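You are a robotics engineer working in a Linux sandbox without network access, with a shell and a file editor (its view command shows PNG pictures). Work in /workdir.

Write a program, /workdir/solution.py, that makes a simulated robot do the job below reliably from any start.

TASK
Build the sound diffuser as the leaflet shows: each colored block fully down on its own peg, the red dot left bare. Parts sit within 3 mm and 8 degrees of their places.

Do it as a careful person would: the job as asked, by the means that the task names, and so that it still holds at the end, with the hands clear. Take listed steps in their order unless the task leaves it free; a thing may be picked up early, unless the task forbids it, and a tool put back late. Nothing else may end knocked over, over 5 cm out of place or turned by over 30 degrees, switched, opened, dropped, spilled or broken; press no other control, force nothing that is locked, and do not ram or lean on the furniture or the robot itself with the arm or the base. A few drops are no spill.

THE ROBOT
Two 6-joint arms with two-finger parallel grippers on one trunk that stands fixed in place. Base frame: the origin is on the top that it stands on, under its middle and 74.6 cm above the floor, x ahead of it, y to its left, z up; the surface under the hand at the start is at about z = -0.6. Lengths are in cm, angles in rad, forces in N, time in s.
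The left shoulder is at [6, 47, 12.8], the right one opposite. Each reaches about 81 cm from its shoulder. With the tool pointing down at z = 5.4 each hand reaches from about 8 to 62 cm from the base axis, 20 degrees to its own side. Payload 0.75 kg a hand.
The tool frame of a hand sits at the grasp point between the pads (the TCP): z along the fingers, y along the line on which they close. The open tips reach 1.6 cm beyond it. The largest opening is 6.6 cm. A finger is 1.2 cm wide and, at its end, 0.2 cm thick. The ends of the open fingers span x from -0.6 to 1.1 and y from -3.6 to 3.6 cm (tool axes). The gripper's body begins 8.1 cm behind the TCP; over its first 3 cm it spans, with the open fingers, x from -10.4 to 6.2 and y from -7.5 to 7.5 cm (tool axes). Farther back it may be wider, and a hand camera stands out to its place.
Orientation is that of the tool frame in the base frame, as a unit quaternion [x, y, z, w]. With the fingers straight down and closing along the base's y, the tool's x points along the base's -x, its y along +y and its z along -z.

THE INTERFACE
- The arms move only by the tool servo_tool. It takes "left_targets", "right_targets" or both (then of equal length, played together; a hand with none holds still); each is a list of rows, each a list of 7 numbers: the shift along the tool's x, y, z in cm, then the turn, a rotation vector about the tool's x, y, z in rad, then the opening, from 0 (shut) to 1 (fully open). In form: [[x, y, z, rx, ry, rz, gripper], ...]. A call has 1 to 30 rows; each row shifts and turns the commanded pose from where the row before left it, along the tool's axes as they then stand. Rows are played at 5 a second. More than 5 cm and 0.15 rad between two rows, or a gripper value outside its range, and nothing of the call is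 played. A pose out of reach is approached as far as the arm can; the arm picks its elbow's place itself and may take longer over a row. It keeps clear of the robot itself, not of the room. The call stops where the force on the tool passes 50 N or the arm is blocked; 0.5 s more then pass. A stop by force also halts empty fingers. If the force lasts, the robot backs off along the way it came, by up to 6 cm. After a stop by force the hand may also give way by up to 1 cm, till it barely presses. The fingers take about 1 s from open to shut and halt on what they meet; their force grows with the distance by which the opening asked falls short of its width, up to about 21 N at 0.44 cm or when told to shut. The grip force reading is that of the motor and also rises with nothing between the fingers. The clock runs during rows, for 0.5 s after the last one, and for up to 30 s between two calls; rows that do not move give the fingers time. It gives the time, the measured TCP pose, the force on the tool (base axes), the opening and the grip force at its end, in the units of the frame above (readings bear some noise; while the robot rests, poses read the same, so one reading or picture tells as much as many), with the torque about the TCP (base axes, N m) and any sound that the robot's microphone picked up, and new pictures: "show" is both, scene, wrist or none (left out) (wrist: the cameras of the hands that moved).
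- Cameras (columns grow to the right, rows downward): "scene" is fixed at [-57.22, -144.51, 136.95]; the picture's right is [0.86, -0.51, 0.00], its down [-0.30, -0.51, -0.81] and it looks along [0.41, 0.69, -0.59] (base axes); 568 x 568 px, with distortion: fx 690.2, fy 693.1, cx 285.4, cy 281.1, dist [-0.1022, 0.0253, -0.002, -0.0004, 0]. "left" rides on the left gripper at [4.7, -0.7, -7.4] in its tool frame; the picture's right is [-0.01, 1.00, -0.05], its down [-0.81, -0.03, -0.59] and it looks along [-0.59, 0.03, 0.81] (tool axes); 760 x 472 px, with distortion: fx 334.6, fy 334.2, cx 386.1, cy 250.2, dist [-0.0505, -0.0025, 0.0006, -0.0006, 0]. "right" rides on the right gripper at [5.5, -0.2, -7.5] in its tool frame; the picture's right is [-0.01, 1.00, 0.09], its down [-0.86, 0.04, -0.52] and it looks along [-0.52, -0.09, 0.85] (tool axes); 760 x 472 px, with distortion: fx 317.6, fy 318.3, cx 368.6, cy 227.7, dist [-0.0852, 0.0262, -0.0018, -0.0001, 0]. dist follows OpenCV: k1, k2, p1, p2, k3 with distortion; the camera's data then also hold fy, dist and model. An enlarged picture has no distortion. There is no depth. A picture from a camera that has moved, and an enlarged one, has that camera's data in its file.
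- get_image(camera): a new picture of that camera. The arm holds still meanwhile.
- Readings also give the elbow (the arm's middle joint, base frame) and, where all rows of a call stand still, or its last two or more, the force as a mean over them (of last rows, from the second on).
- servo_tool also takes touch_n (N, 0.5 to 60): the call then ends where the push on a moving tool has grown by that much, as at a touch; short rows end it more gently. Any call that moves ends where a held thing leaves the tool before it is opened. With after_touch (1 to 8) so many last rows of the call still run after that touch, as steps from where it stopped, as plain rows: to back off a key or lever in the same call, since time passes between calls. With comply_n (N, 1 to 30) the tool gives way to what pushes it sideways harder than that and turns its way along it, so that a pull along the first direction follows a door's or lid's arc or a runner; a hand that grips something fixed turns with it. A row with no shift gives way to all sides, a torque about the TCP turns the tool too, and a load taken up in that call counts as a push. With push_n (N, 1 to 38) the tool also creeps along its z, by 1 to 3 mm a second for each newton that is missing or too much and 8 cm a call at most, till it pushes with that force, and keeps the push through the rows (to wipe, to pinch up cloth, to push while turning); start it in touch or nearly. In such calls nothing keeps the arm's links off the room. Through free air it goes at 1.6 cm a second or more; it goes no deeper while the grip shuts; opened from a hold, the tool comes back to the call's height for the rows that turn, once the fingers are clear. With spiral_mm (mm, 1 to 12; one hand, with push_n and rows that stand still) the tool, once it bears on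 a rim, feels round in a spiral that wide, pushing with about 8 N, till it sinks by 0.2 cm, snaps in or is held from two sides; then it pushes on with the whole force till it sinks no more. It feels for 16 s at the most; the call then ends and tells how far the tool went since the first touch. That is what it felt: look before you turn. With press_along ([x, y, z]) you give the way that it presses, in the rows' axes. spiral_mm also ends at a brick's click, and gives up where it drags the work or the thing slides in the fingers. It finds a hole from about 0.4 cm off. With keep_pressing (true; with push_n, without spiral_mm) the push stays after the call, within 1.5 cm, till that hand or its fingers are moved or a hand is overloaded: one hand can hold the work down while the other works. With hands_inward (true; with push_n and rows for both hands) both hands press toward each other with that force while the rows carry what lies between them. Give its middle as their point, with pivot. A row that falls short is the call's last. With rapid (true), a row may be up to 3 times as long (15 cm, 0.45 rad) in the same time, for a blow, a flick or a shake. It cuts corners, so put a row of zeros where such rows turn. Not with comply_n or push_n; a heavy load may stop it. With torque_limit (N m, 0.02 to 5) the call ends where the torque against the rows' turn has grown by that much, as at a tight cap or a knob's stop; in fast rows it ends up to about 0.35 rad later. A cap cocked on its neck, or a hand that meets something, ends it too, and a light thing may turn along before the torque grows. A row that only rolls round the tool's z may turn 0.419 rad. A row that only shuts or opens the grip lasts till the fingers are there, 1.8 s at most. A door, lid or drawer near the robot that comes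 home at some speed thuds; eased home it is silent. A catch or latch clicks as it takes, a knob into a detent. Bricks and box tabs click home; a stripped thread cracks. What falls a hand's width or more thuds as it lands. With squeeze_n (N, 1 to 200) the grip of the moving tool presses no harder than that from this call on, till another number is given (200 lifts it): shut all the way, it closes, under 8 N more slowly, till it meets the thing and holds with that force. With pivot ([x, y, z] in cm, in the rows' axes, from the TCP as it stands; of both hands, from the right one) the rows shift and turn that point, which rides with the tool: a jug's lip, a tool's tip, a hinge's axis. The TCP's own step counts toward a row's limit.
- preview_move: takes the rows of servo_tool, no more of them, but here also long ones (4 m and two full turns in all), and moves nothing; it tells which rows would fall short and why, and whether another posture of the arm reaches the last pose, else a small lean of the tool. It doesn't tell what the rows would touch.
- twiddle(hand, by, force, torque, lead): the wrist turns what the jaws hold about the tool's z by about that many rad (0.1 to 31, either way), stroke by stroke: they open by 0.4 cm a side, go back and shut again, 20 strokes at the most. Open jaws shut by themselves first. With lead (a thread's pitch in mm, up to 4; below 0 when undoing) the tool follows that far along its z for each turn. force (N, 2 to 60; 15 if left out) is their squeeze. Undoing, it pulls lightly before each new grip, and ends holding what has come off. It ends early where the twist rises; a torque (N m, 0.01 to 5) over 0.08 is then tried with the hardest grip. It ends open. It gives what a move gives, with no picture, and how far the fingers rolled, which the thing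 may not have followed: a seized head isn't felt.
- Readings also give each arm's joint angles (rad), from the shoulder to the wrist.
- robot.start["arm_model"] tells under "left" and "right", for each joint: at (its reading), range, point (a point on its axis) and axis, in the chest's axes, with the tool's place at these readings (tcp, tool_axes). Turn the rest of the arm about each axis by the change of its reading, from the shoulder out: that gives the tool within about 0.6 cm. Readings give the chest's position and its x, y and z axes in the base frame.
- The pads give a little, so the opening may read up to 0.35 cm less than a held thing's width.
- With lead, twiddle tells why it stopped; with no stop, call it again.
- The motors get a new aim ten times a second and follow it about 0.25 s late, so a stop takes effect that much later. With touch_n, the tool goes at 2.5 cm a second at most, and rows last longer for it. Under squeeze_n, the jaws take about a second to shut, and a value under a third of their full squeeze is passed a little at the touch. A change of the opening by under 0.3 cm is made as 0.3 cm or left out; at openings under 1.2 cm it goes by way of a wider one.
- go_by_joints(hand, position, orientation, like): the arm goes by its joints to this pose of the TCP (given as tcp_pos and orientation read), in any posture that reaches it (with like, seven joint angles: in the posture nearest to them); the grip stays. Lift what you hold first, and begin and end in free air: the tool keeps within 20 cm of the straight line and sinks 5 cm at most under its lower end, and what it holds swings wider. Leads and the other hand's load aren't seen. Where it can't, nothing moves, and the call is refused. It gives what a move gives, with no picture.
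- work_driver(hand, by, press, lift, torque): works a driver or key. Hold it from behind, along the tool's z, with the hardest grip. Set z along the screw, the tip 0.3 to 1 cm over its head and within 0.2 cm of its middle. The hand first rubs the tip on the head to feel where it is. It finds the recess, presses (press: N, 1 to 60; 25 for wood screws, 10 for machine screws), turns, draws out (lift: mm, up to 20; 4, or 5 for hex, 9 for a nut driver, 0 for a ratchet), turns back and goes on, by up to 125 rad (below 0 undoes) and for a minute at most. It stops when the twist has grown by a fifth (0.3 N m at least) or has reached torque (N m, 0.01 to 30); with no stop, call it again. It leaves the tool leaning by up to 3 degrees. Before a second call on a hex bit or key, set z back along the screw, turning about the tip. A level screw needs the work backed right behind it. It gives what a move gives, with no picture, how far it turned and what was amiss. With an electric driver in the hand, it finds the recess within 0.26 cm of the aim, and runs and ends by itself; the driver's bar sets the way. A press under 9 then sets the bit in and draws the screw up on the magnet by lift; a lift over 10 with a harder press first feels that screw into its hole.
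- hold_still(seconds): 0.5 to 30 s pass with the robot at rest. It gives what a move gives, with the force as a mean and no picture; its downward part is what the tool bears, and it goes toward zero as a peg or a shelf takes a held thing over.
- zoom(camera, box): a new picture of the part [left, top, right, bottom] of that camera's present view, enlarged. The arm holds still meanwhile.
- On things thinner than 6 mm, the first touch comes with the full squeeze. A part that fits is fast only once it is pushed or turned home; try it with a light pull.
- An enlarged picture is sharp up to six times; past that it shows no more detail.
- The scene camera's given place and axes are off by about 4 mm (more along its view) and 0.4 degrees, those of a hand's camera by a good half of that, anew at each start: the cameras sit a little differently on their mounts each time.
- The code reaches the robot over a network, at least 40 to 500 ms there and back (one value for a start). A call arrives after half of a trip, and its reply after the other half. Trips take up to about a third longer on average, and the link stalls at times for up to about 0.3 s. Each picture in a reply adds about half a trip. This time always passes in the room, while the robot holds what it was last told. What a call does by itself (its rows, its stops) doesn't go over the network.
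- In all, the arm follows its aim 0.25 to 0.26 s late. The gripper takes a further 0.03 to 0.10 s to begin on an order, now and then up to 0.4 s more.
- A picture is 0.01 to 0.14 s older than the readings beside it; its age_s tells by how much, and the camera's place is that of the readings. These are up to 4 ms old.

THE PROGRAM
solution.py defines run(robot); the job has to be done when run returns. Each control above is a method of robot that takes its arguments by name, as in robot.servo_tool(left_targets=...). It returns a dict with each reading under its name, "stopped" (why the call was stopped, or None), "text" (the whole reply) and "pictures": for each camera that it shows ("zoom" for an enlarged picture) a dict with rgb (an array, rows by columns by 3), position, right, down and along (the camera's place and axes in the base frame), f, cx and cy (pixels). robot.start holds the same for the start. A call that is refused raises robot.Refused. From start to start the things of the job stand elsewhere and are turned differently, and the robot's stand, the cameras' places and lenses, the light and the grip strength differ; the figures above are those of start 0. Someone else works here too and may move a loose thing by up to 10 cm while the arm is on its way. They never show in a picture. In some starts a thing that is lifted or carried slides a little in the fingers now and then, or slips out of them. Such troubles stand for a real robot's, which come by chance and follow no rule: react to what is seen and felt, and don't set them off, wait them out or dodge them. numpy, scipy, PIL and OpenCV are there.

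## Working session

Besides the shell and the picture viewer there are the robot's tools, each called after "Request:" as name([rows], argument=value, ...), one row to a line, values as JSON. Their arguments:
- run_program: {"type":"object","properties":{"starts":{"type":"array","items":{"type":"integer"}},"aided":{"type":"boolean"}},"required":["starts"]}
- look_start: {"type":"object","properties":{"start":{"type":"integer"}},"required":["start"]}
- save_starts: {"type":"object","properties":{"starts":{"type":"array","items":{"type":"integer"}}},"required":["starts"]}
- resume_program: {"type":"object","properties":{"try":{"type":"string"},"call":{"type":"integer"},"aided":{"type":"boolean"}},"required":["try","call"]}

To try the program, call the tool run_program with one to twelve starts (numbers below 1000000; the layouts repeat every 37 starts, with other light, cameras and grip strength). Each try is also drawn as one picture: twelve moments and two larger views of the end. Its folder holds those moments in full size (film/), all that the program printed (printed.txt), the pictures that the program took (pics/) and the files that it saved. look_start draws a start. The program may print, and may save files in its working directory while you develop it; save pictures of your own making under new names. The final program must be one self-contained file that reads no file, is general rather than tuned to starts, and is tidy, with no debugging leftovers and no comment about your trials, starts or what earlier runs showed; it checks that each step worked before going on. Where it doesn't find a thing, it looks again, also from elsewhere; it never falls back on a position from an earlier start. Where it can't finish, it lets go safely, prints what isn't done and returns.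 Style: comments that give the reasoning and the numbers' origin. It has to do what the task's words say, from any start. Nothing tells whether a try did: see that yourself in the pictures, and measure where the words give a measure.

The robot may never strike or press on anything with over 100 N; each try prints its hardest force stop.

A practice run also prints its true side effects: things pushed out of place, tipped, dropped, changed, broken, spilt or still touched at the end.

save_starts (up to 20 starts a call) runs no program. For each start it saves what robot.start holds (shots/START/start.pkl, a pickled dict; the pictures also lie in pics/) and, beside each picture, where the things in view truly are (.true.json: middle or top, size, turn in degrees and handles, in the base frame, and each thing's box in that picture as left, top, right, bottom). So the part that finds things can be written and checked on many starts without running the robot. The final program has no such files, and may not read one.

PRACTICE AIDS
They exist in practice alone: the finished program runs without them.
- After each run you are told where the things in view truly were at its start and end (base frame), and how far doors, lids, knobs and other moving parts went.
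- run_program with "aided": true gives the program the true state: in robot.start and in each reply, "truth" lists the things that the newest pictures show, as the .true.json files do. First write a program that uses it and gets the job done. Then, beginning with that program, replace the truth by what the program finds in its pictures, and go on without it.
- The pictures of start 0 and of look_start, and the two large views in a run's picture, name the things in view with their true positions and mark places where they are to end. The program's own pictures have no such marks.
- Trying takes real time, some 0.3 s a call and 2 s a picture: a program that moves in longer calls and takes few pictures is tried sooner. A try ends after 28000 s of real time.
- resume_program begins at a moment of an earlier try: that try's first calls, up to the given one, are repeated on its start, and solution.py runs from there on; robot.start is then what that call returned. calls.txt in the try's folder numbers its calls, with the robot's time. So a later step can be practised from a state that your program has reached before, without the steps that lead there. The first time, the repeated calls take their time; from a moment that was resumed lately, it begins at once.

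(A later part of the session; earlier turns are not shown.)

```bash
cd /workdir && cat src/35_fit.py src/45_survey.py
```

```text
# ---------------------------------------------------------------- fitting models to edges

def unhidden(view, points, bodies, scale):
    """Which points show in the view: inside the picture, beside the fingers and behind none of the bodies."""
    shown = ~view.blind[view.index(view.project(points))]
    for body in bodies:
        back = inverse(body.T)
        origin = apply(back, view.camera[:3, 3])
        rays = apply(back, points[shown])[:, None] - origin + 1e-9
        centres, halves = body.shape.boxes[:, 0] * scale - origin, body.shape.boxes[:, 1] * scale - 0.09
        a, b = (centres - halves) / rays, (centres + halves) / rays
        enter, leave = np.minimum(a, b).max(2), np.maximum(a, b).min(2)
        shown[shown] = ~((enter < leave) & (enter < 1) & (leave > 0)).any(1)
    return shown


def visible_edges(view, bodies, screens, scale, spacing=7):
    """Points on the bodies' edges, some pixels apart, that the screens don't hide.

    Returns for each its body's number, its place, its pixel and the edge's direction in the picture.
    """
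    parts = []
    for number, body in enumerate(bodies):
        shape = body.shape
        ends = view.project(apply(body.T, shape.edges[:, :2] * scale))
        counts = np.clip(norm(ends[:, 0] - ends[:, 1], axis=1) / spacing, 0, 50).astype(int)
        points, runs, first, second = shape.sample(counts)
        sight = points * scale - apply(inverse(body.T), view.camera[:3, 3])
        shown, outline = facing(sight, first, second)
        # A rounded edge shows where the line of sight grazes it, or else midway between its faces.
        graze = unit(np.cross(runs, sight))
        graze *= np.sign((graze * (first + second)).sum(1, keepdims=True))
        points = points + shape.rounding * (np.where(outline[:, None], graze, unit(first + second)) - first - second)
        parts.append((np.full(shown.sum(), number), apply(body.T, points[shown] * scale), runs[shown] @ body.T[:3, :3].T))
    owners, points, runs = (np.concatenate(part) for part in zip(*parts))
    shown = unhidden(view, points, screens, scale)
    pixels = view.project(points[shown])
    return owners[shown], points[shown], pixels, unit(view.project((points + 0.01 * runs)[shown]) - pixels)


def edge_equations(view, bodies, screens, scale, reach):
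    """Weighted linear equations slope . (shift of a point) = offset, that would bring model edges onto seen ones."""
    owners, points, pixels, tangents = visible_edges(view, bodies, screens, scale)
    offsets, normals = view.nearest_edges(pixels, tangents, reach)
    slopes = np.stack([((view.project(points + 1e-3 * d) - pixels) * normals).sum(1) / 1e-3 for d in np.eye(3)], 1)
    found = ~np.isnan(offsets)
    # Cauchy weights keep stray edges out. Neighbouring errors are alike, so each counts as a whole pixel.
    weights = 1 / np.hypot(1, offsets[found] * 4 / reach)
    return owners[found], points[found], slopes[found] * weights[:, None], offsets[found] * weights


def about(points, slopes, pivots):
    """The equations' slopes for a shift and a turn about the pivots."""
    return np.hstack([slopes, np.cross(points - pivots, slopes)])


def fit_body(views, body, screens, scale, slack, reaches=(4, 3, 2, 2)):
    """Move one body, by about its slack (cm, rad) at most, until its edges lie on the pictures'."""
    start, centre = body.T, pose(at=body.shape.edges[:, :2].mean((0, 1)) * scale)
    for reach in reaches:
        parts = [edge_equations(view, [body], screens, scale, reach) for view in views]
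        _, points, slopes, offsets = (np.concatenate(part) for part in zip(*parts))
        middle = body.T @ centre
        step = np.linalg.lstsq(np.vstack([about(points, slopes, middle[:3, 3]), np.diag(1 / np.array(slack))]),
                               np.r_[offsets, difference(start @ centre, middle) / slack], rcond=None)[0]
        body.T = moved(middle, step) @ inverse(centre)


# How far (cm, rad) a body may lie from where it is expected. A seated block has the play of its hole.
SLACK = {"loose": np.array([0.15, 0.15, 0.003, 3e-4, 3e-4, 0.03]),
         "seated": np.array([0.05, 0.05, 0.01, 0.002, 0.002, 0.03]),
         "askew": np.array([0.5, 0.5, 0.5, 0.1, 0.1, 0.1]),
         "panel": np.array([0.1, 0.1, 0.003, 1e-4, 1e-4, 0.006])}


def adjust(world, views, reaches, surveying=False):
    """Fit the views' poses and the things' places together; when surveying, also the kit's size and the table.

    Returns for each eye its views and the covariance of their poses.
    """
    bodies = world.landmarks()
    starts, first = [body.T for body in bodies], 6 * len(views)
    size = first + 6 * len(bodies) + 1
    groups = {}
    for i, view in enumerate(views):
        groups.setdefault(view.eye, []).append(i)
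    groups = {eye: ([views[i] for i in own], (6 * np.c_[own] + np.arange(6)).ravel()) for eye, own in groups.items()}
    for reach in reaches:
        normal, pull = np.zeros((size, size)), np.zeros(size)
        origins = np.array([body.T[:3, 3] for body in bodies])
        for i, view in enumerate(views):
            owners, points, slopes, offsets = edge_equations(view, bodies, world.bodies(), world.scale, reach)
            J = np.zeros((len(owners), size))
            J[:, 6 * i:6 * i + 6] = -about(points, slopes, view.tool[:3, 3])
            np.put_along_axis(J, first + 6 * owners[:, None] + np.arange(6), about(points, slopes, origins[owners]), 1)
            J[:, -1] = (slopes * (points - origins[owners])).sum(1) / world.scale
            normal, pull = normal + J.T @ J, pull + J.T @ offsets
        for eye, (own, columns) in groups.items():
            _, mean, covariance = eye.expect(own)
            weight = np.linalg.inv(covariance)
            normal[np.ix_(columns, columns)] += weight
            pull[columns] += weight @ (mean - np.concatenate([difference(v.tool, v.reading) for v in own]))
        for i, (body, start) in enumerate(zip(bodies, starts)):
            J = np.zeros((6, size))
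            J[:, first + 6 * i:first + 6 * i + 6] = np.eye(6)
            slack, expected = SLACK[body.state].copy(), start
            if body is world.panel:
                slack = np.array([3, 3, 1, 1e-4, 1e-4, 0.2]) if surveying else SLACK["panel"]
            elif body.state == "seated":     # it rides on the panel
                expected = world.seat(body.cell, body.T)
                J[:, first:first + 6] = -np.eye(6)
                J[:3, first + 5] = -np.cross(UP, origins[i] - origins[0])
            elif surveying:                  # it stands on the same table as the panel
                slack[[0, 1, 5]], expected = (3, 3, 0.3), shift(z=world.table - starts[0][2, 3]) @ start
                J[2, first + 2] = -1
            J /= slack[:, None]
            normal, pull = normal + J.T @ J, pull + J.T @ (difference(expected, body.T) / slack)
        normal[-1, -1] += 1e2 if surveying else 1e14
        step = np.linalg.solve(normal, pull)
        for view, own in zip(views, step[:first].reshape(-1, 6)):
            view.tool = moved(view.tool, own)
        for body, own in zip(bodies, step[first:-1].reshape(-1, 6)):
            body.T = moved(body.T, own)
        world.scale += step[-1]
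    covariance = np.linalg.inv(normal)
    return {eye: (own, covariance[np.ix_(columns, columns)]) for eye, (own, columns) in groups.items()}


def align(world, view, doubt):
    """Coarse search, `doubt` times as wide as the eye expects, for the pose that the known things were seen from."""
    _, mean, covariance = view.eye.expect([view])
    view.tool = moved(view.reading, mean)
    _, points, _, tangents = visible_edges(view, world.landmarks(), world.bodies(), world.scale, spacing=12)
    covariance = doubt ** 2 * (covariance + np.diag((Eye.LOCAL / 2) ** 2))
    weight = np.linalg.inv(covariance)

    def merit(steps, blur):
        match = view.edge_match(view.project(displaced(points, steps, view.tool[:3, 3])), tangents, blur)
        return match.sum(1) - ((steps @ weight) * steps).sum(1)

    if len(points) > 15:
        view.tool = moved(view.tool, climb(merit, covariance, (8, 5, 3.5, 2.5, 1.5)))


def edges_found(views, bodies, screens, scale, spacing=7):
    """How many of the bodies' edge points should show in the views, and the share that does."""
    found = []
    for view in views:
        _, _, pixels, tangents = visible_edges(view, bodies, screens, scale, spacing)
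        found.extend((abs(view.nearest_edges(pixels, tangents, 2)[0]) < 1.2) & (view.edge_match(pixels, tangents, 2) > 0.3))
    return len(found), sum(found) / max(len(found), 1)


def evidence(view, body, screens, scale):
    """What edges_found() gives for one body in one view, and the share of its spots that have their colour."""
    spots, normals = apply(body.T, body.shape.spot_places[:, 0] * scale), body.shape.spot_places[:, 1] @ body.T[:3, :3].T
    shown = ((unit(spots - view.camera[:3, 3]) * normals).sum(1) < -0.15) & unhidden(view, spots, screens, scale)
    right = view.classes[(body.shape.spot_colours[shown], *view.index(view.project(spots[shown])))]
    return *edges_found([view], [body], screens, scale), right.mean() if len(right) > 3 else np.nan
# ---------------------------------------------------------------- mapping the table

TABLE_GUESS = -0.45    # the robot stands up to 1 cm above the work; refined with the kit's size


def found_world(views):
    """A world with the panel alone, and the views that show it, with their poses set by it."""
    sightings = []
    for view in views:
        view.tool = view.reading
        merit, panel = find_panel(view)
        if merit > 30:
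            sightings.append((view, inverse(view.camera) @ panel.T, panel.T))
    # The leaflet pictures the panel too; the real one is that on which most views agree.
    sightings = max(([other for other in sightings if norm(difference(other[2], T) * (1, 1, 1, 15, 15, 15)) < 8]
                     for _, _, T in sightings), key=len, default=[])
    if not sightings:
        return None, []
    world, T = World(), sightings[0][2]
    world.panel = Body("panel", pose(yaw_of(T) * UP, (*T[:2, 3], TABLE_GUESS)))
    world.scale = np.median([(view.camera[2, 3] - TABLE_GUESS) / inverse(seen)[2, 3] for view, seen, _ in sightings])
    for view, seen, _ in sightings:
        view.tool = world.panel.T @ inverse(view.eye.mount @ pose(seen[:3, :3], seen[:3, 3] * world.scale))
    return world, [view for view, _, _ in sightings]


def refit(world, views):
    """Fit everything to all the views at once, and let the eyes learn their pose errors afresh from that."""
    for view in views:
        view.eye.forget()
    for eye, fitted in adjust(world, views, (4, 3, 3, 2), surveying=True).items():
        eye.learn(*fitted)


def support(world, views, block):
    """Edge points by which the views speak for a block, less those by which they speak against it."""
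    votes = []
    for view in views:
        count, share, coloured = evidence(view, block, world.bodies(), world.scale)
        votes.append(count * ((share - 0.5) if not coloured < 0.6 else -0.5))
    return sum(votes)


def add_blocks(world, view, views):
    """Add the blocks newly found in one view, unless the other views deny them."""
    for colour in reversed(HEIGHT):
        for _, block in find_blocks(world, view, colour):
            if has_room(world, block) and support(world, views, block) > 5:
                world.blocks.append(block)


def has_room(world, block):
    middle = block.middle(world.scale)
    beside = abs(apply(inverse(world.panel.T), middle)[:2]).max() > (PANEL / 2 + 1.5) * world.scale
    return beside and all(norm((middle - other.middle(world.scale))[:2]) > 0.9 * BLOCK * world.scale
                          for other in world.blocks if other is not block and other.state != "held")


def map_table(views):
    """The world that the views show (None without a panel), and the views that could be tied to it."""
    world, placed = found_world(views)
    if not placed:
        return None, []
    refit(world, placed)
    for view in placed:
        add_blocks(world, view, placed)
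    refit(world, placed)
    # Each further view is tied to what is known by then, the one that shows most of it first.
    waiting = [view for view in views if view not in placed]
    while waiting:
        view = max(waiting, key=lambda v: len(visible_edges(v, world.bodies(), [], world.scale, spacing=12)[0]))
        waiting.remove(view)
        if locate(world, view):
            placed.append(view)
            add_blocks(world, view, placed)
    refit(world, placed)
    world.blocks = [block for block in world.blocks if support(world, placed, block) > 8]
    for view in placed:
        if any(world.missing(colour) > 0 for colour in COUNT):
            add_blocks(world, view, placed)
    world.blocks.sort(key=lambda block: -support(world, placed, block))
    world.blocks = [block for colour in COUNT for block in [b for b in world.blocks if b.kind == colour][:COUNT[colour]]]
    refit(world, placed)
    return world, placed


def agreement(world, view, bodies):
    """How many of the bodies' edge points a view should show, and the share that it roughly does."""
    _, _, pixels, tangents = visible_edges(view, bodies, world.bodies(), world.scale)
    return len(pixels), (view.edge_match(pixels, tangents, 1.5) > 0.5).sum() / max(len(pixels), 1)


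def refind_panel(world, views, reach):
    """Move the panel and the blocks on its pegs, by up to `reach` cm, to where the views show them."""
    riders = [world.panel] + world.in_state("seated", "proud")
    starts, centre = [body.T for body in riders], world.panel.T[:3, 3]
    pixels_per_cm = np.mean([view.focal[0] / norm(view.camera[:3, 3] - centre) for view in views])

    def move(step):
        for body, T in zip(riders, starts):
            body.T = moved(starts[0], step) @ inverse(starts[0]) @ T
        return [visible_edges(view, riders, riders + world.in_state("held"), world.scale, 1.2 * pixels_per_cm) for view in views]

    def merit(edges, steps, blur, every=1):
        return np.hstack([np.zeros((len(steps), 5))] + [
            view.edge_match(view.project(displaced(points[::every], -steps, centre)), tangents[::every], blur)
            for view, (_, points, _, tangents) in zip(views, edges)]).mean(1)

    # Shifts on a 5 mm grid are tried for turns that move the panel's rim by as much.
    line, found = np.arange(-reach, reach + 0.1, 0.5), []
    shifts = np.array([(x, y, 0, 0, 0, 0) for x in line for y in line])
    for turn in np.outer(np.arange(-int(reach), int(reach) + 1), (0, 0, 0, 0, 0, 0.05)):
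        merits = merit(move(turn), shifts, 0.3 * pixels_per_cm, every=len(views))
        found.append((merits.max(), turn + shifts[merits.argmax()]))
    step = max(found, key=lambda item: item[0])[1]
    edges, centre = move(step), centre + step[:3]
    move(step + climb(lambda steps, blur: merit(edges, steps, blur), np.diag(np.square((0.2, 0.2, 0, 0, 0, 0.02))),
                      (4, 3, 2, 1.5), tries=200))


def locate(world, view, searches=((1.2, 0), (2, 0), (3, 0))):
    """Find the pose that a view was taken from by the known things in it. Returns whether they fitted.

    Each search gives the doubt about that pose, as align() takes it, and how far the panel may have shifted.
    """
    view.eye.move_on(view.reading)
    places, trials = [body.T for body in world.bodies()], []

    def restore(tool, poses):
        view.tool = tool
        for body, T in zip(world.bodies(), poses):
            body.T = T

    for doubt, reach in searches:
        if reach:
            refind_panel(world, [view], reach)
        align(world, view, doubt)
        fitted = adjust(world, [view], (4, 3, 2))[view.eye]
        count, share = agreement(world, view, world.landmarks())
        # The pegs repeat, so a shifted panel is believed only if all else on it fits as well.
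        sound = count >= 25 and (share > 0.75 or not reach)
        trials.append((share * sound, view.tool, [body.T for body in world.bodies()], fitted))
        restore(view.eye.true_pose(view.reading), places)
        if share > 0.75 or count < 25:
            break
    share, tool, poses, fitted = max(trials, key=lambda trial: trial[0])
    if share > 0.55:
        restore(tool, poses)
        view.eye.learn(*fitted)
    return share > 0.55


def map_clutter(world, views):
    """On a 1 cm grid, the distance to things that are not of the kit: places that hardly any view sees through."""
    grid = np.moveaxis(np.indices((72, 108, 14)), 0, -1) + CLUTTER_ORIGIN
    points = grid.reshape(-1, 3)
    taken, free = np.zeros((2, len(points)))
    for view in views:
        kit = view.silhouette(world.bodies(), world.scale)
        known = grown(kit, 4) | view.blind
        # White things have the table's colour, but their edges give them away; the gaps between are closed.
        strange = (view.edges | ~view.classes[COLOURS.index("pale")]) & ~known
        strange = ~grown(~grown(strange, 15), 14) & ~known
        clear = ~strange & ~grown(known, 5) | kit & ~view.classes[COLOURS.index("pale")]
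        shown, at = unhidden(view, points, world.blocks, world.scale), view.index(view.project(points))
        taken, free = taken + (shown & strange[at]), free + (shown & clear[at])
    solid = ((taken >= 2) & (taken > 4 * free)).reshape(grid.shape[:3])
    # Higher up, too few views overlap to clear the air: there only what goes on from below counts.
    solid[..., 7:] = np.cumprod(solid[..., 7:], axis=2)
    solid = np.cumsum(solid[..., ::-1], axis=2)[..., ::-1] > 0
    # What is lower than 4 cm or narrower than 2 cm is a shadow. Things of known shape need no such rough outline.
    solid &= solid[..., 3:4] & (box_distance(grid, *world.fixtures[0]) > 6)
    for body in world.bodies():
        solid &= box_distance(grid[..., :1, :], *body.box(world.scale)) > 1
    solid = ndimage.binary_opening(solid, np.ones((2, 2, 1)))
    return ndimage.distance_transform_edt(~np.pad(solid, ((0, 0), (0, 0), (0, 5))))
```

```bash
cd /workdir && cat src/50_arm.py src/55_room.py
```

```text
# ---------------------------------------------------------------- the arms

class Linkage:
    """Closed-form kinematics of one arm, with the lengths and ranges of its arm_model.

    Joints: waist azimuth, upper arm from the vertical, elbow bend, forearm roll, wrist bend, tool roll.
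    """

    def __init__(self, model, chest):
        point, at = np.array(model["point"]), model["at"]
        self.shoulder = point[1] + chest
        upper, fore = point[3] - point[1], point[5] - point[3]
        self.upper, self.fore, self.hand = norm(upper), norm(fore), norm(model["tcp"] - point[5])
        # The upper arm is cranked, so its line is offset against the shoulder and elbow readings.
        self.crank = at[3] - np.arccos(unit(upper) @ unit(fore))
        self.limits = np.array(model["range"])[[0, 1, 3, 4, 5, 6]] + self.crank * np.c_[[0, 1, -1, 0, 0, 0]]
        # The upper arm stays over its own base plate. A straight elbow or wrist is singular, so both stay bent.
        self.limits[[1, 2, 4], 0] = -0.35, 0.15, 0.15

    def joints(self, T):
        """Joint angles for one tool pose or a stack of them (a straight elbow if out of reach)."""
        wrist = T[..., :3, 3] - self.hand * T[..., :3, 2] - self.shoulder
        span, a, b = norm(wrist, axis=-1), self.upper, self.fore
        waist = np.arctan2(wrist[..., 1], wrist[..., 0])
        elbow = np.arccos(np.clip((span ** 2 - a * a - b * b) / (2 * a * b), -1, 1))
        upper = np.arccos(wrist[..., 2] / span) - np.arctan2(b * np.sin(elbow), a + b * np.cos(elbow))
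        forearm = Rotation.from_euler("ZY", np.stack([waist, upper + elbow], -1)).as_matrix()
        M = np.swapaxes(forearm, -1, -2) @ T[..., :3, :3]
        return np.stack([waist, upper, elbow, np.arctan2(M[..., 1, 2], M[..., 0, 2]),
                         np.arccos(np.clip(M[..., 2, 2], -1, 1)), np.arctan2(M[..., 2, 1], -M[..., 2, 0])], -1)

    def _frames(self, q):
        steps = [pose(q[0] * UP, self.shoulder), pose((0, q[1], 0)), pose((0, q[2], 0), self.upper * UP),
                 pose(q[3] * UP, self.fore * UP), pose((0, q[4], 0)), pose(q[5] * UP, self.hand * UP)]
        return np.array(list(itertools.accumulate(steps, np.matmul)))

    def tool(self, q):
        return self._frames(q)[-1]

    def axes(self, q):
        """Each joint's axis, and a point on it."""
        frames = self._frames(q)
        return frames[np.arange(6), :3, [2, 1, 1, 2, 1, 2]], frames[:, :3, 3]

    def spine(self, T):
        """Points along the forearm and the outer half of the upper arm, for a stack of tool poses."""
        waist, upper = self.joints(T)[:, :2].T
        elbow = self.shoulder + self.upper * np.c_[np.sin(upper) * np.cos(waist), np.sin(upper) * np.sin(waist), np.cos(upper)]
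        wrist = T[:, :3, 3] - self.hand * T[:, :3, 2]
        return np.hstack([np.linspace(wrist, elbow, 10, axis=1), np.linspace(elbow, self.shoulder, 9, axis=1)[:, 1:5]])

    def margin(self, T, offsets=0.0):
        """Angle by which the joint nearest to a limit stays inside it."""
        q = wrap(self.joints(T) - offsets)
        # The plate is narrow, and a wall may stand beside it: outwards, the crank may lean 0.17 rad (5 cm) at most.
        sideways = 0.17 - (q[..., 1] - self.crank) * np.sin(q[..., 0]) * np.sign(self.shoulder[1])
        return np.minimum(np.minimum(q - self.limits[:, 0], self.limits[:, 1] - q).min(-1), sideways)


class Drive:
    """Moves one arm along tool poses as the motors read them, making up for joint friction.

    A joint sticks until its command leads it by a dead band, so whenever a joint has to reverse,
    its command is first thrown across that band.
    """

    STIFFNESS = np.array([45, 240, 210, 60, 32, 10]) * 100   # N cm/rad: the motors' torque against their lag

    def __init__(self, robot, side):
        self.robot, self.side = robot, side
        self.linkage = Linkage(robot.start["arm_model"][side], robot.start["chest position"])
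        self.band = np.array([2.0, 14.0, 5.0, 1.5, 2.0, 2.0]) * 1e-3   # rad; first guess, refined in follow()
        self.heading = np.zeros(6)                                    # way each joint was last driven
        self.grip = 1.0
        self._read(robot.start)
        self._assume_free()

    def _read(self, reply):
        self.reply = reply
        self.reading = pose(Rotation.from_quat(reply[self.side + "_orientation"]).as_matrix(),
                            reply[self.side + "_tcp_pos"])
        self.width, self.upthrust = reply[self.side + "_grip_width"], reply[self.side + "_force"][2]

    def _burden(self, q):
        """Each joint's friction against that at 45 cm reach. The shoulder's grows with the weight that it bears."""
        reach = self.linkage.upper * np.sin(q[1]) + self.linkage.fore * np.sin(q[1] + q[2])
        return np.array([1, reach / 45, 1, 1, 1, 1])

    def _free_lead(self, q):
        """By how much the commands lead the joints in free air: the dead band, and the shoulder's sag."""
        return self._burden(q) * (self.band * self.heading - (0, 0.009, 0, 0, 0, 0))

    def _assume_free(self):
        """The robot's own command can't be read, but in free air it follows from the reading."""
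        q = self.linkage.joints(self.reading)
        self.command = self.linkage.tool(q + self._free_lead(q))

    def _strain(self):
        """By how much more the commands lead than they would in free air."""
        q = self.linkage.joints(self.reading)
        return wrap(self.linkage.joints(self.command) - q) - self._free_lead(q)

    def _send(self, commands, rest):
        """Play one command a row, then rest for some rows. Returns why the robot stopped early, or None."""
        rows = []
        for command in commands:
            step = difference(command, self.command)
            parts = int(max(norm(step[:3]) / 4.9, norm(step[3:]) / 0.145)) + 1   # a row's limits
            for _ in range(parts):
                rows.append([*(step.reshape(2, 3) @ self.command[:3, :3] / parts).ravel().tolist(), self.grip])
                self.command = moved(self.command, step / parts)
        rows += [[0.0] * 6 + [self.grip]] * rest
        for i in range(0, len(rows), 30):
            self._read(self.robot.servo_tool(**{self.side + "_targets": rows[i:i + 30]}))
            if self.reply["stopped"]:
                # A stop puts the robot's command where the tool is.
                self.command, self.heading = self.reading, np.zeros(6)
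                return self.reply["stopped"]
        return None

    def set_opening(self, opening):
        grip = float(np.clip(opening / FULL_OPENING, 0, 1))
        if grip != self.grip:
            self.grip = grip
            self._send([], 2)

    def follow(self, path):
        """Go through the readings, one a row. Returns what kept the arm from getting to the last, or None."""
        self._assume_free()
        start, heading = self.reading, self.heading.copy()
        first = self.linkage.joints(start)
        extreme, commands = first.copy(), []
        for q in self.linkage.joints(np.array(path)):
            # The motors move in steps of 1.5 mrad, so a smaller reversal is not worth a throw.
            going = (abs(q - extreme) > 1.5e-3) | ((q - extreme) * self.heading > 0)
            self.heading[going], extreme[going] = np.sign(q - extreme)[going], q[going]
            commands.append(self.linkage.tool(q + self._free_lead(q)))
        stopped = self._send(commands, 1)
        if stopped:
            return stopped
        way, miss = difference(path[-1], start)[:3], difference(self.reading, path[-1])[:3]
        # Friction and sag leave a few millimetres, and 3 % of a long way. More means that something is in the way.
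        if norm(miss) > 2 + 0.03 * norm(way) or (way[2] < 0 and miss[2] > 0.9 + 0.05 * norm(way)):
            self.relax()
            return "the arm was held up"
        if norm(way) < 6:         # each joint that was clearly reversed has measured its dead band
            reversed_ = (self.heading * heading < 0) & (abs(extreme - first) > 4e-3)
            self.band = np.clip(self.band + 0.06 * reversed_ * np.clip(self._strain() * self.heading, -0.01, 0.01), 0, 0.025)
        return None

    def _give(self):
        """How far each joint yields for each newton with which the finger tips press down."""
        axes, origins = self.linkage.axes(self.linkage.joints(self.reading))
        return -np.cross(axes, apply(self.reading, PADS) - origins)[:, 2] / self.STIFFNESS

    def bear_down(self, aim, force):
        """Press harder by that force, and steer towards the reading `aim`.

        Each joint is given its own share of the load. A command that merely lies lower would make
        the soft arm stretch out and drag the panel along.
        """
        q = self.linkage.joints(moved(self.reading, 0.6 * difference(aim, self.reading)))
        return self._send([self.linkage.tool(q + self._free_lead(q) + self._strain() + force * self._give())], 0)

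    def pressing(self):
        """The downward force that the joints' strain amounts to; it is steadier than the force reading."""
        weighted = self._give() * self.STIFFNESS
        return self._strain() @ weighted / (self._give() @ weighted)

    def relax(self):
        """Take the load off, unless the robot has already given way by itself."""
        if self.pressing() < 25 or self.upthrust > 0.3 * self.pressing():
            q = self.linkage.joints(self.reading)
            self._send([self.linkage.tool(q + self._free_lead(q) + share * self._strain()) for share in (0.6, 0.3, 0)], 0)


def easing(rows):
    """Fractions of the way, row by row, for a move that would take `rows` rows at its top speed."""
    n = int(np.ceil(rows + min(3 * rows, 2) + 1e-9))
    speed = np.minimum(np.minimum(np.arange(n) + 1.5, np.arange(n, 0, -1) - 0.4) / 2.5, 1)
    return np.cumsum(speed) / speed.sum()


def straight(A, B, speed=10.0):
    """Poses along the straight line from A to B; speed in cm/s at five rows a second."""
    step = difference(B, A)
    return [moved(A, f * step) for f in easing(max(norm(step[:3]) * 5 / speed, norm(step[3:]) / 0.12))]


def swing(linkage, A, B, turning=(0, 1), speed=17.0):
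    """Poses from A to B round the shoulder. The tool turns on the given part of the way, within its joint's range."""
    def polar(T):
        q, out = linkage.joints(T), T[:3, 3] - linkage.shoulder
        azimuth = np.arctan2(out[1], out[0])
        return np.r_[azimuth, norm(out[:2]), out[2], T[:3, 2] @ pose(azimuth * UP)[:3, :3], q[5]]

    def at(v):
        z = unit(v[3:6])
        y = unit(np.cross(z, [-1, 0, 0]))
        T = pose(v[0] * UP, linkage.shoulder) @ pose(np.c_[np.cross(y, z), y, z], (v[1], 0, v[2]))
        return T @ pose((v[6] - linkage.joints(T)[5]) * UP)

    a, b = polar(A), polar(B)
    turn = abs(b[6] - a[6]) + abs(b[0] - a[0]) / 2 + norm(b[3:6] - a[3:6])
    rows = max(norm(B[:3, 3] - A[:3, 3]) * 5 / speed, turn / 0.12 / np.ptp(turning))
    return [at(a + np.repeat([f, np.interp(f, turning, (0, 1))], (3, 4)) * (b - a)) for f in easing(rows)]
# ---------------------------------------------------------------- keeping clear

# The camera post between the arms (its foot, and its tube, which leans back) and the arms' turrets.
STANDS = [(shift(z=3), np.array([5.0, 5.0, 5.0])),
          (shift(z=7) @ pose((0, -0.235, 0)) @ shift(z=25), np.array([2.5, 2.5, 25])),
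          *((shift(6, y, 7), np.array([6.0, 6.0, 8.0])) for y in (47, -47))]
# The gripper's rail, both camera brackets and the motor, as boxes (lowest and highest corner) in tool axes.
HAND_BOXES = [((-3, -7.5, -10.1), (3.5, 7.5, -7.2)), ((3.5, -2.5, -10), (7.2, 2.5, -6.3)),
              ((-10.8, -2.4, -14), (-3, 2.4, -9.5)), ((-3.2, -3.2, -20), (3.2, 3.2, -12))]
LINK_RADIUS = 4.0
FINGER_GAP = 1.3       # the jaws open this much wider than a block


def walls(world, leaflet):
    """Where walls may stand: right behind the leaflet and the blocks, and 2 cm beside the arms' base plates."""
    back = max([apply(leaflet[0], np.array([way, 1, 1]) * leaflet[1])[0] for way in (-1, 1)]
               + [block.T[0, 3] + 5 for block in world.blocks])
    return [(shift(x, y), np.full(3, 100.0)) for x, y in ((back + 100, 0), (0, 159), (0, -159))]


def box_points(low, high, spacing=1.8):
    """Points on a box's faces, nearer together than half the width of the thinnest thing around."""
    axes = [np.linspace(a, b, int(np.ceil((b - a) / spacing)) + 1) for a, b in zip(low, high)]
    points = np.array(list(itertools.product(*axes)))
    return points[(np.isclose(points, low) | np.isclose(points, high)).any(1)]


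HAND_BODY = np.vstack([box_points(*box) for box in HAND_BOXES])


def hand_points(opening):
    """The hand's surface in tool axes. The fingers are wedges that widen from their tips at z = 1.6."""
    fingers = [(x, way * (opening / 2 + y), 1.6 - back) for back in (0, 0.6, 1.3, 2.1, 3.1, 4.3, 5.6, 7)
               for x in np.linspace(-0.1 - 0.35 * back, 0.9 + 0.34 * back, 2 + int(back / 2))
               for y in (0, 0.25 + min(0.39 * back, 2.4)) for way in (-1, 1)]
    return np.vstack([fingers, HAND_BODY])


def clearances(world, linkage, tools, points, ignore):
    """For each tool pose, the arm's least distance to the things of known shape, and to the roughly mapped clutter."""
    spine = linkage.spine(tools)
    places = np.hstack([points @ np.swapaxes(tools[:, :3, :3], 1, 2) + tools[:, None, :3, 3], spine])
    radii = np.r_[np.zeros(len(points)), np.full(spine.shape[1], LINK_RADIUS)]
    distance = np.minimum(places[..., 2] - world.table, 8)
    for T, half in world.fixtures + [body.box(world.scale) for body in world.bodies() if body not in ignore]:
        near = (abs(places - T[:3, 3]) < abs(T[:3, :3]) @ half + 6).all(2)
        distance[near] = np.minimum(distance[near], box_distance(places[near], T, half))
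    return (distance - radii).min(1), (world.off_clutter(places) - radii).min(1)


def ascent(linkage, T, height):
    """Stops on the way from the reading T up to a height: straight up as far as the arm gets, then drawn in or leant out."""
    rises = np.linspace(0, max(height - T[2, 3], 0), 25)
    reached = np.cumprod(linkage.margin(np.array([shift(z=rise) @ T for rise in rises])) > 0.03)
    stop, top = shift(z=rises[max(reached.sum() - 1, 0)]) @ T, shift(z=rises[-1]) @ T
    if reached.all():
        return [stop]
    out = unit((T[:3, 3] - linkage.shoulder) * (1, 1, 0))
    changes = sorted(itertools.product(np.arange(-12, 20, 2), np.arange(0, 0.9, 0.15)), key=lambda c: abs(c[0]) + 25 * c[1])
    tops = np.array([moved(top, np.r_[-pull * out, lean * np.cross(out, UP)]) for pull, lean in changes])
    return [stop, tops[np.minimum(linkage.margin(tops), 0.12).argmax()]]


class Mishap(Exception):
    """A step did not go as planned. The program looks at things again and goes on."""


class Arm:
    """An arm with its camera and the block it holds. Its methods take true tool poses."""

    def __init__(self, robot, side):
        self.drive = Drive(robot, side)
        self.eye, self.linkage = Eye(self.drive, robot.start["pictures"][side]), self.drive.linkage
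        self.load, self.hold = None, None          # the block in the fingers, and its pose in tool axes
        # Ahead of its own shoulder, the hand is out of the other arm's reach and above everything.
        self.rest = pose(DOWNWARD, (31, 0.96 * self.linkage.shoulder[1], 28))

    @property
    def tool(self):
        return self.eye.true_pose(self.drive.reading)

    @property
    def resting(self):
        return norm(difference(self.rest, self.tool)[:3]) < 5

    def outline(self, world):
        """Points on the hand and on what it holds, in tool axes."""
        points = hand_points(self.drive.width)
        if self.load:
            half = self.load.box(world.scale)[1]
            points = np.vstack([points, apply(self.hold, box_points(-half, half) + half * UP)])
        return points

    def play(self, readings):
        stopped = self.drive.follow(readings)
        if stopped:
            raise Mishap(stopped)

    def go(self, T, speed=8.0):
        self.play(straight(self.drive.reading, self.eye.reading_for(T), speed))

    def settle(self, T, within, speed=8.0):
        """Go to a pose in free air, and correct what friction leaves over, down to so many cm sideways."""
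        for _ in range(3):
            off = difference(T, self.tool)
            if norm(off[:2]) < within and abs(off[2]) < 0.25 and norm(off[3:]) < within / 8:
                break
            self.go(T, speed)

    def push_down(self, T, least, most):
        """Press towards the pose T below, harder step by step. Returns whether the tool came to a firm stop there.

        The force rises to `least` newtons in any case, and to `most` while the tool is short of T or still sinks.
        """
        drive, start, goal = self.drive, self.drive.reading, self.eye.reading_for(T)
        way, heights, home = difference(goal, start), [np.inf, np.inf], False
        for _ in range(25):
            share = np.clip((start[2, 3] - drive.reading[2, 3]) / max(-way[2], 0.3), 0, 1)
            aim = moved(start, share * way)
            if drive.bear_down(shift(z=drive.reading[2, 3] - aim[2, 3]) @ aim, 5 if drive.pressing() < 12 else 3):
                return False
            heights.append(drive.reading[2, 3] - goal[2, 3])
            home = abs(heights[-1]) < 0.2 and heights[-3] - heights[-1] < 0.08
            # Well below the mark, a block is sliding in the fingers. The robot stops itself at a reading of 50 N.
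            if drive.pressing() > (least if home else most) or heights[-1] < -0.3 or drive.upthrust > most + 8:
                break
        drive.relax()
        return home

    def routes(self, goal):
        """Ways up, across and down to a reading, the lowest first: all rows, and those that aren't vertical."""
        start = self.drive.reading
        lowest, least = max(start[2, 3], goal[2, 3]), min(*self.linkage.margin(np.array([start, goal])), 0.02) - 0.02
        for height, turning in itertools.product(np.arange(lowest, max(lowest + 5, 31), 2), ((0, 1), (0.5, 1), (0, 0.5))):
            up, down = ascent(self.linkage, start, height), ascent(self.linkage, goal, height)[::-1]
            across = swing(self.linkage, up[-1], down[0], turning)
            across = (straight(*up) if len(up) > 1 else []) + across + (straight(*down) if len(down) > 1 else [])
            if self.linkage.margin(np.array(across)).min() > least:
                yield straight(start, up[0]) + across + straight(down[-1], goal), across

    def travel(self, world, T):
        """Go to a pose by the lowest way that leaves 1.5 cm to everything, or else by the clearest."""
        points, options = self.outline(world), []
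        # A hand that already is too near to something has to be allowed to leave.
        least = min(0.1, clearances(world, self.linkage, self.tool[None], points, [self.load])[0][0] - 0.1)
        for rows, across in self.routes(self.eye.reading_for(T)):
            tools = [self.eye.true_pose(reading) for reading in across]
            tools += [moved(a, difference(b, a) / 2) for a, b in zip(tools, tools[1:])]
            known, clutter = clearances(world, self.linkage, np.array(tools), points, [self.load])
            if known.min() > least:
                options.append((4 * max(1.5 - known.min(), 0) + np.maximum(1.5 - clutter, 0).mean(), rows))
                if options[-1][0] == 0:
                    break
        if not options:
            raise Mishap("no clear way")
        self.play(min(options, key=lambda option: option[0])[1])

    def above(self, T, height):
        """The pose straight over T at that height, or as near to it as the arm gets."""
        return self.eye.true_pose(ascent(self.linkage, self.eye.reading_for(T), height)[0])

    def aimed(self, cameras, target, sideways):
        """Tool poses that put the camera at those places with the target ahead of the fingers."""
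        z = unit(target - cameras)
        y = unit(np.cross(sideways, z))
        poses = poses_through(Rotation.from_matrix(np.stack([np.cross(y, z), y, z], -1)), np.zeros(3), cameras)
        rolls = np.array([pose(roll * UP) for roll in (0, 1.4, -1.4, 2.6, -2.6)])
        # The part of the picture that the fingers leave free lies about 0.27 rad off the tool's axis.
        return (poses[:, None] @ rolls @ pose((0, 0.27, 0)) @ pose(at=-self.eye.mount[:3, 3])).reshape(-1, 4, 4)

    def viewpoint(self, target):
        """A pose for a first look at a point of the table: high over everything, and short of the leaflet."""
        foot = self.linkage.shoulder * (1, 1, 0)
        out = np.array([np.clip(target[0] - 3, 20, 38), target[1], 0]) - foot
        cameras = foot + unit(out) * np.clip(norm(out) - 3, 24, 42) + np.outer((38, 34, 30), UP)
        poses = self.aimed(cameras, np.r_[target, 0], out)
        return poses[np.minimum(self.linkage.margin(poses, self.eye.offsets), 0.1).argmax()]

    def vantage(self, world, target, merit):
        """The free pose facing the target whose camera place has the best merit(places), and that merit."""
        random = np.random.default_rng(0)
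        cameras = target + unit(random.normal(UP, (0.5, 0.5, 0), (600, 3))) * random.uniform(28, 36, (600, 1))
        poses = self.aimed(cameras, target, (cameras - self.linkage.shoulder) * (1, 1, 0))
        # A stray block may lie on top of the tallest ones.
        poses = poses[(self.linkage.margin(poses, self.eye.offsets) > 0.1) & (poses[:, 2, 3] > world.table + 21)]
        if len(poses):
            effort = norm(self.linkage.joints(poses) - self.linkage.joints(self.tool), axis=1)
            merits = merit((poses @ self.eye.mount)[:, :3, 3]) - 0.08 * effort
            for i in np.argsort(-merits):
                if np.min(clearances(world, self.linkage, poses[i:i + 1], self.outline(world), [self.load])) > 2.5:
                    return merits[i], poses[i]
        return -np.inf, None
```

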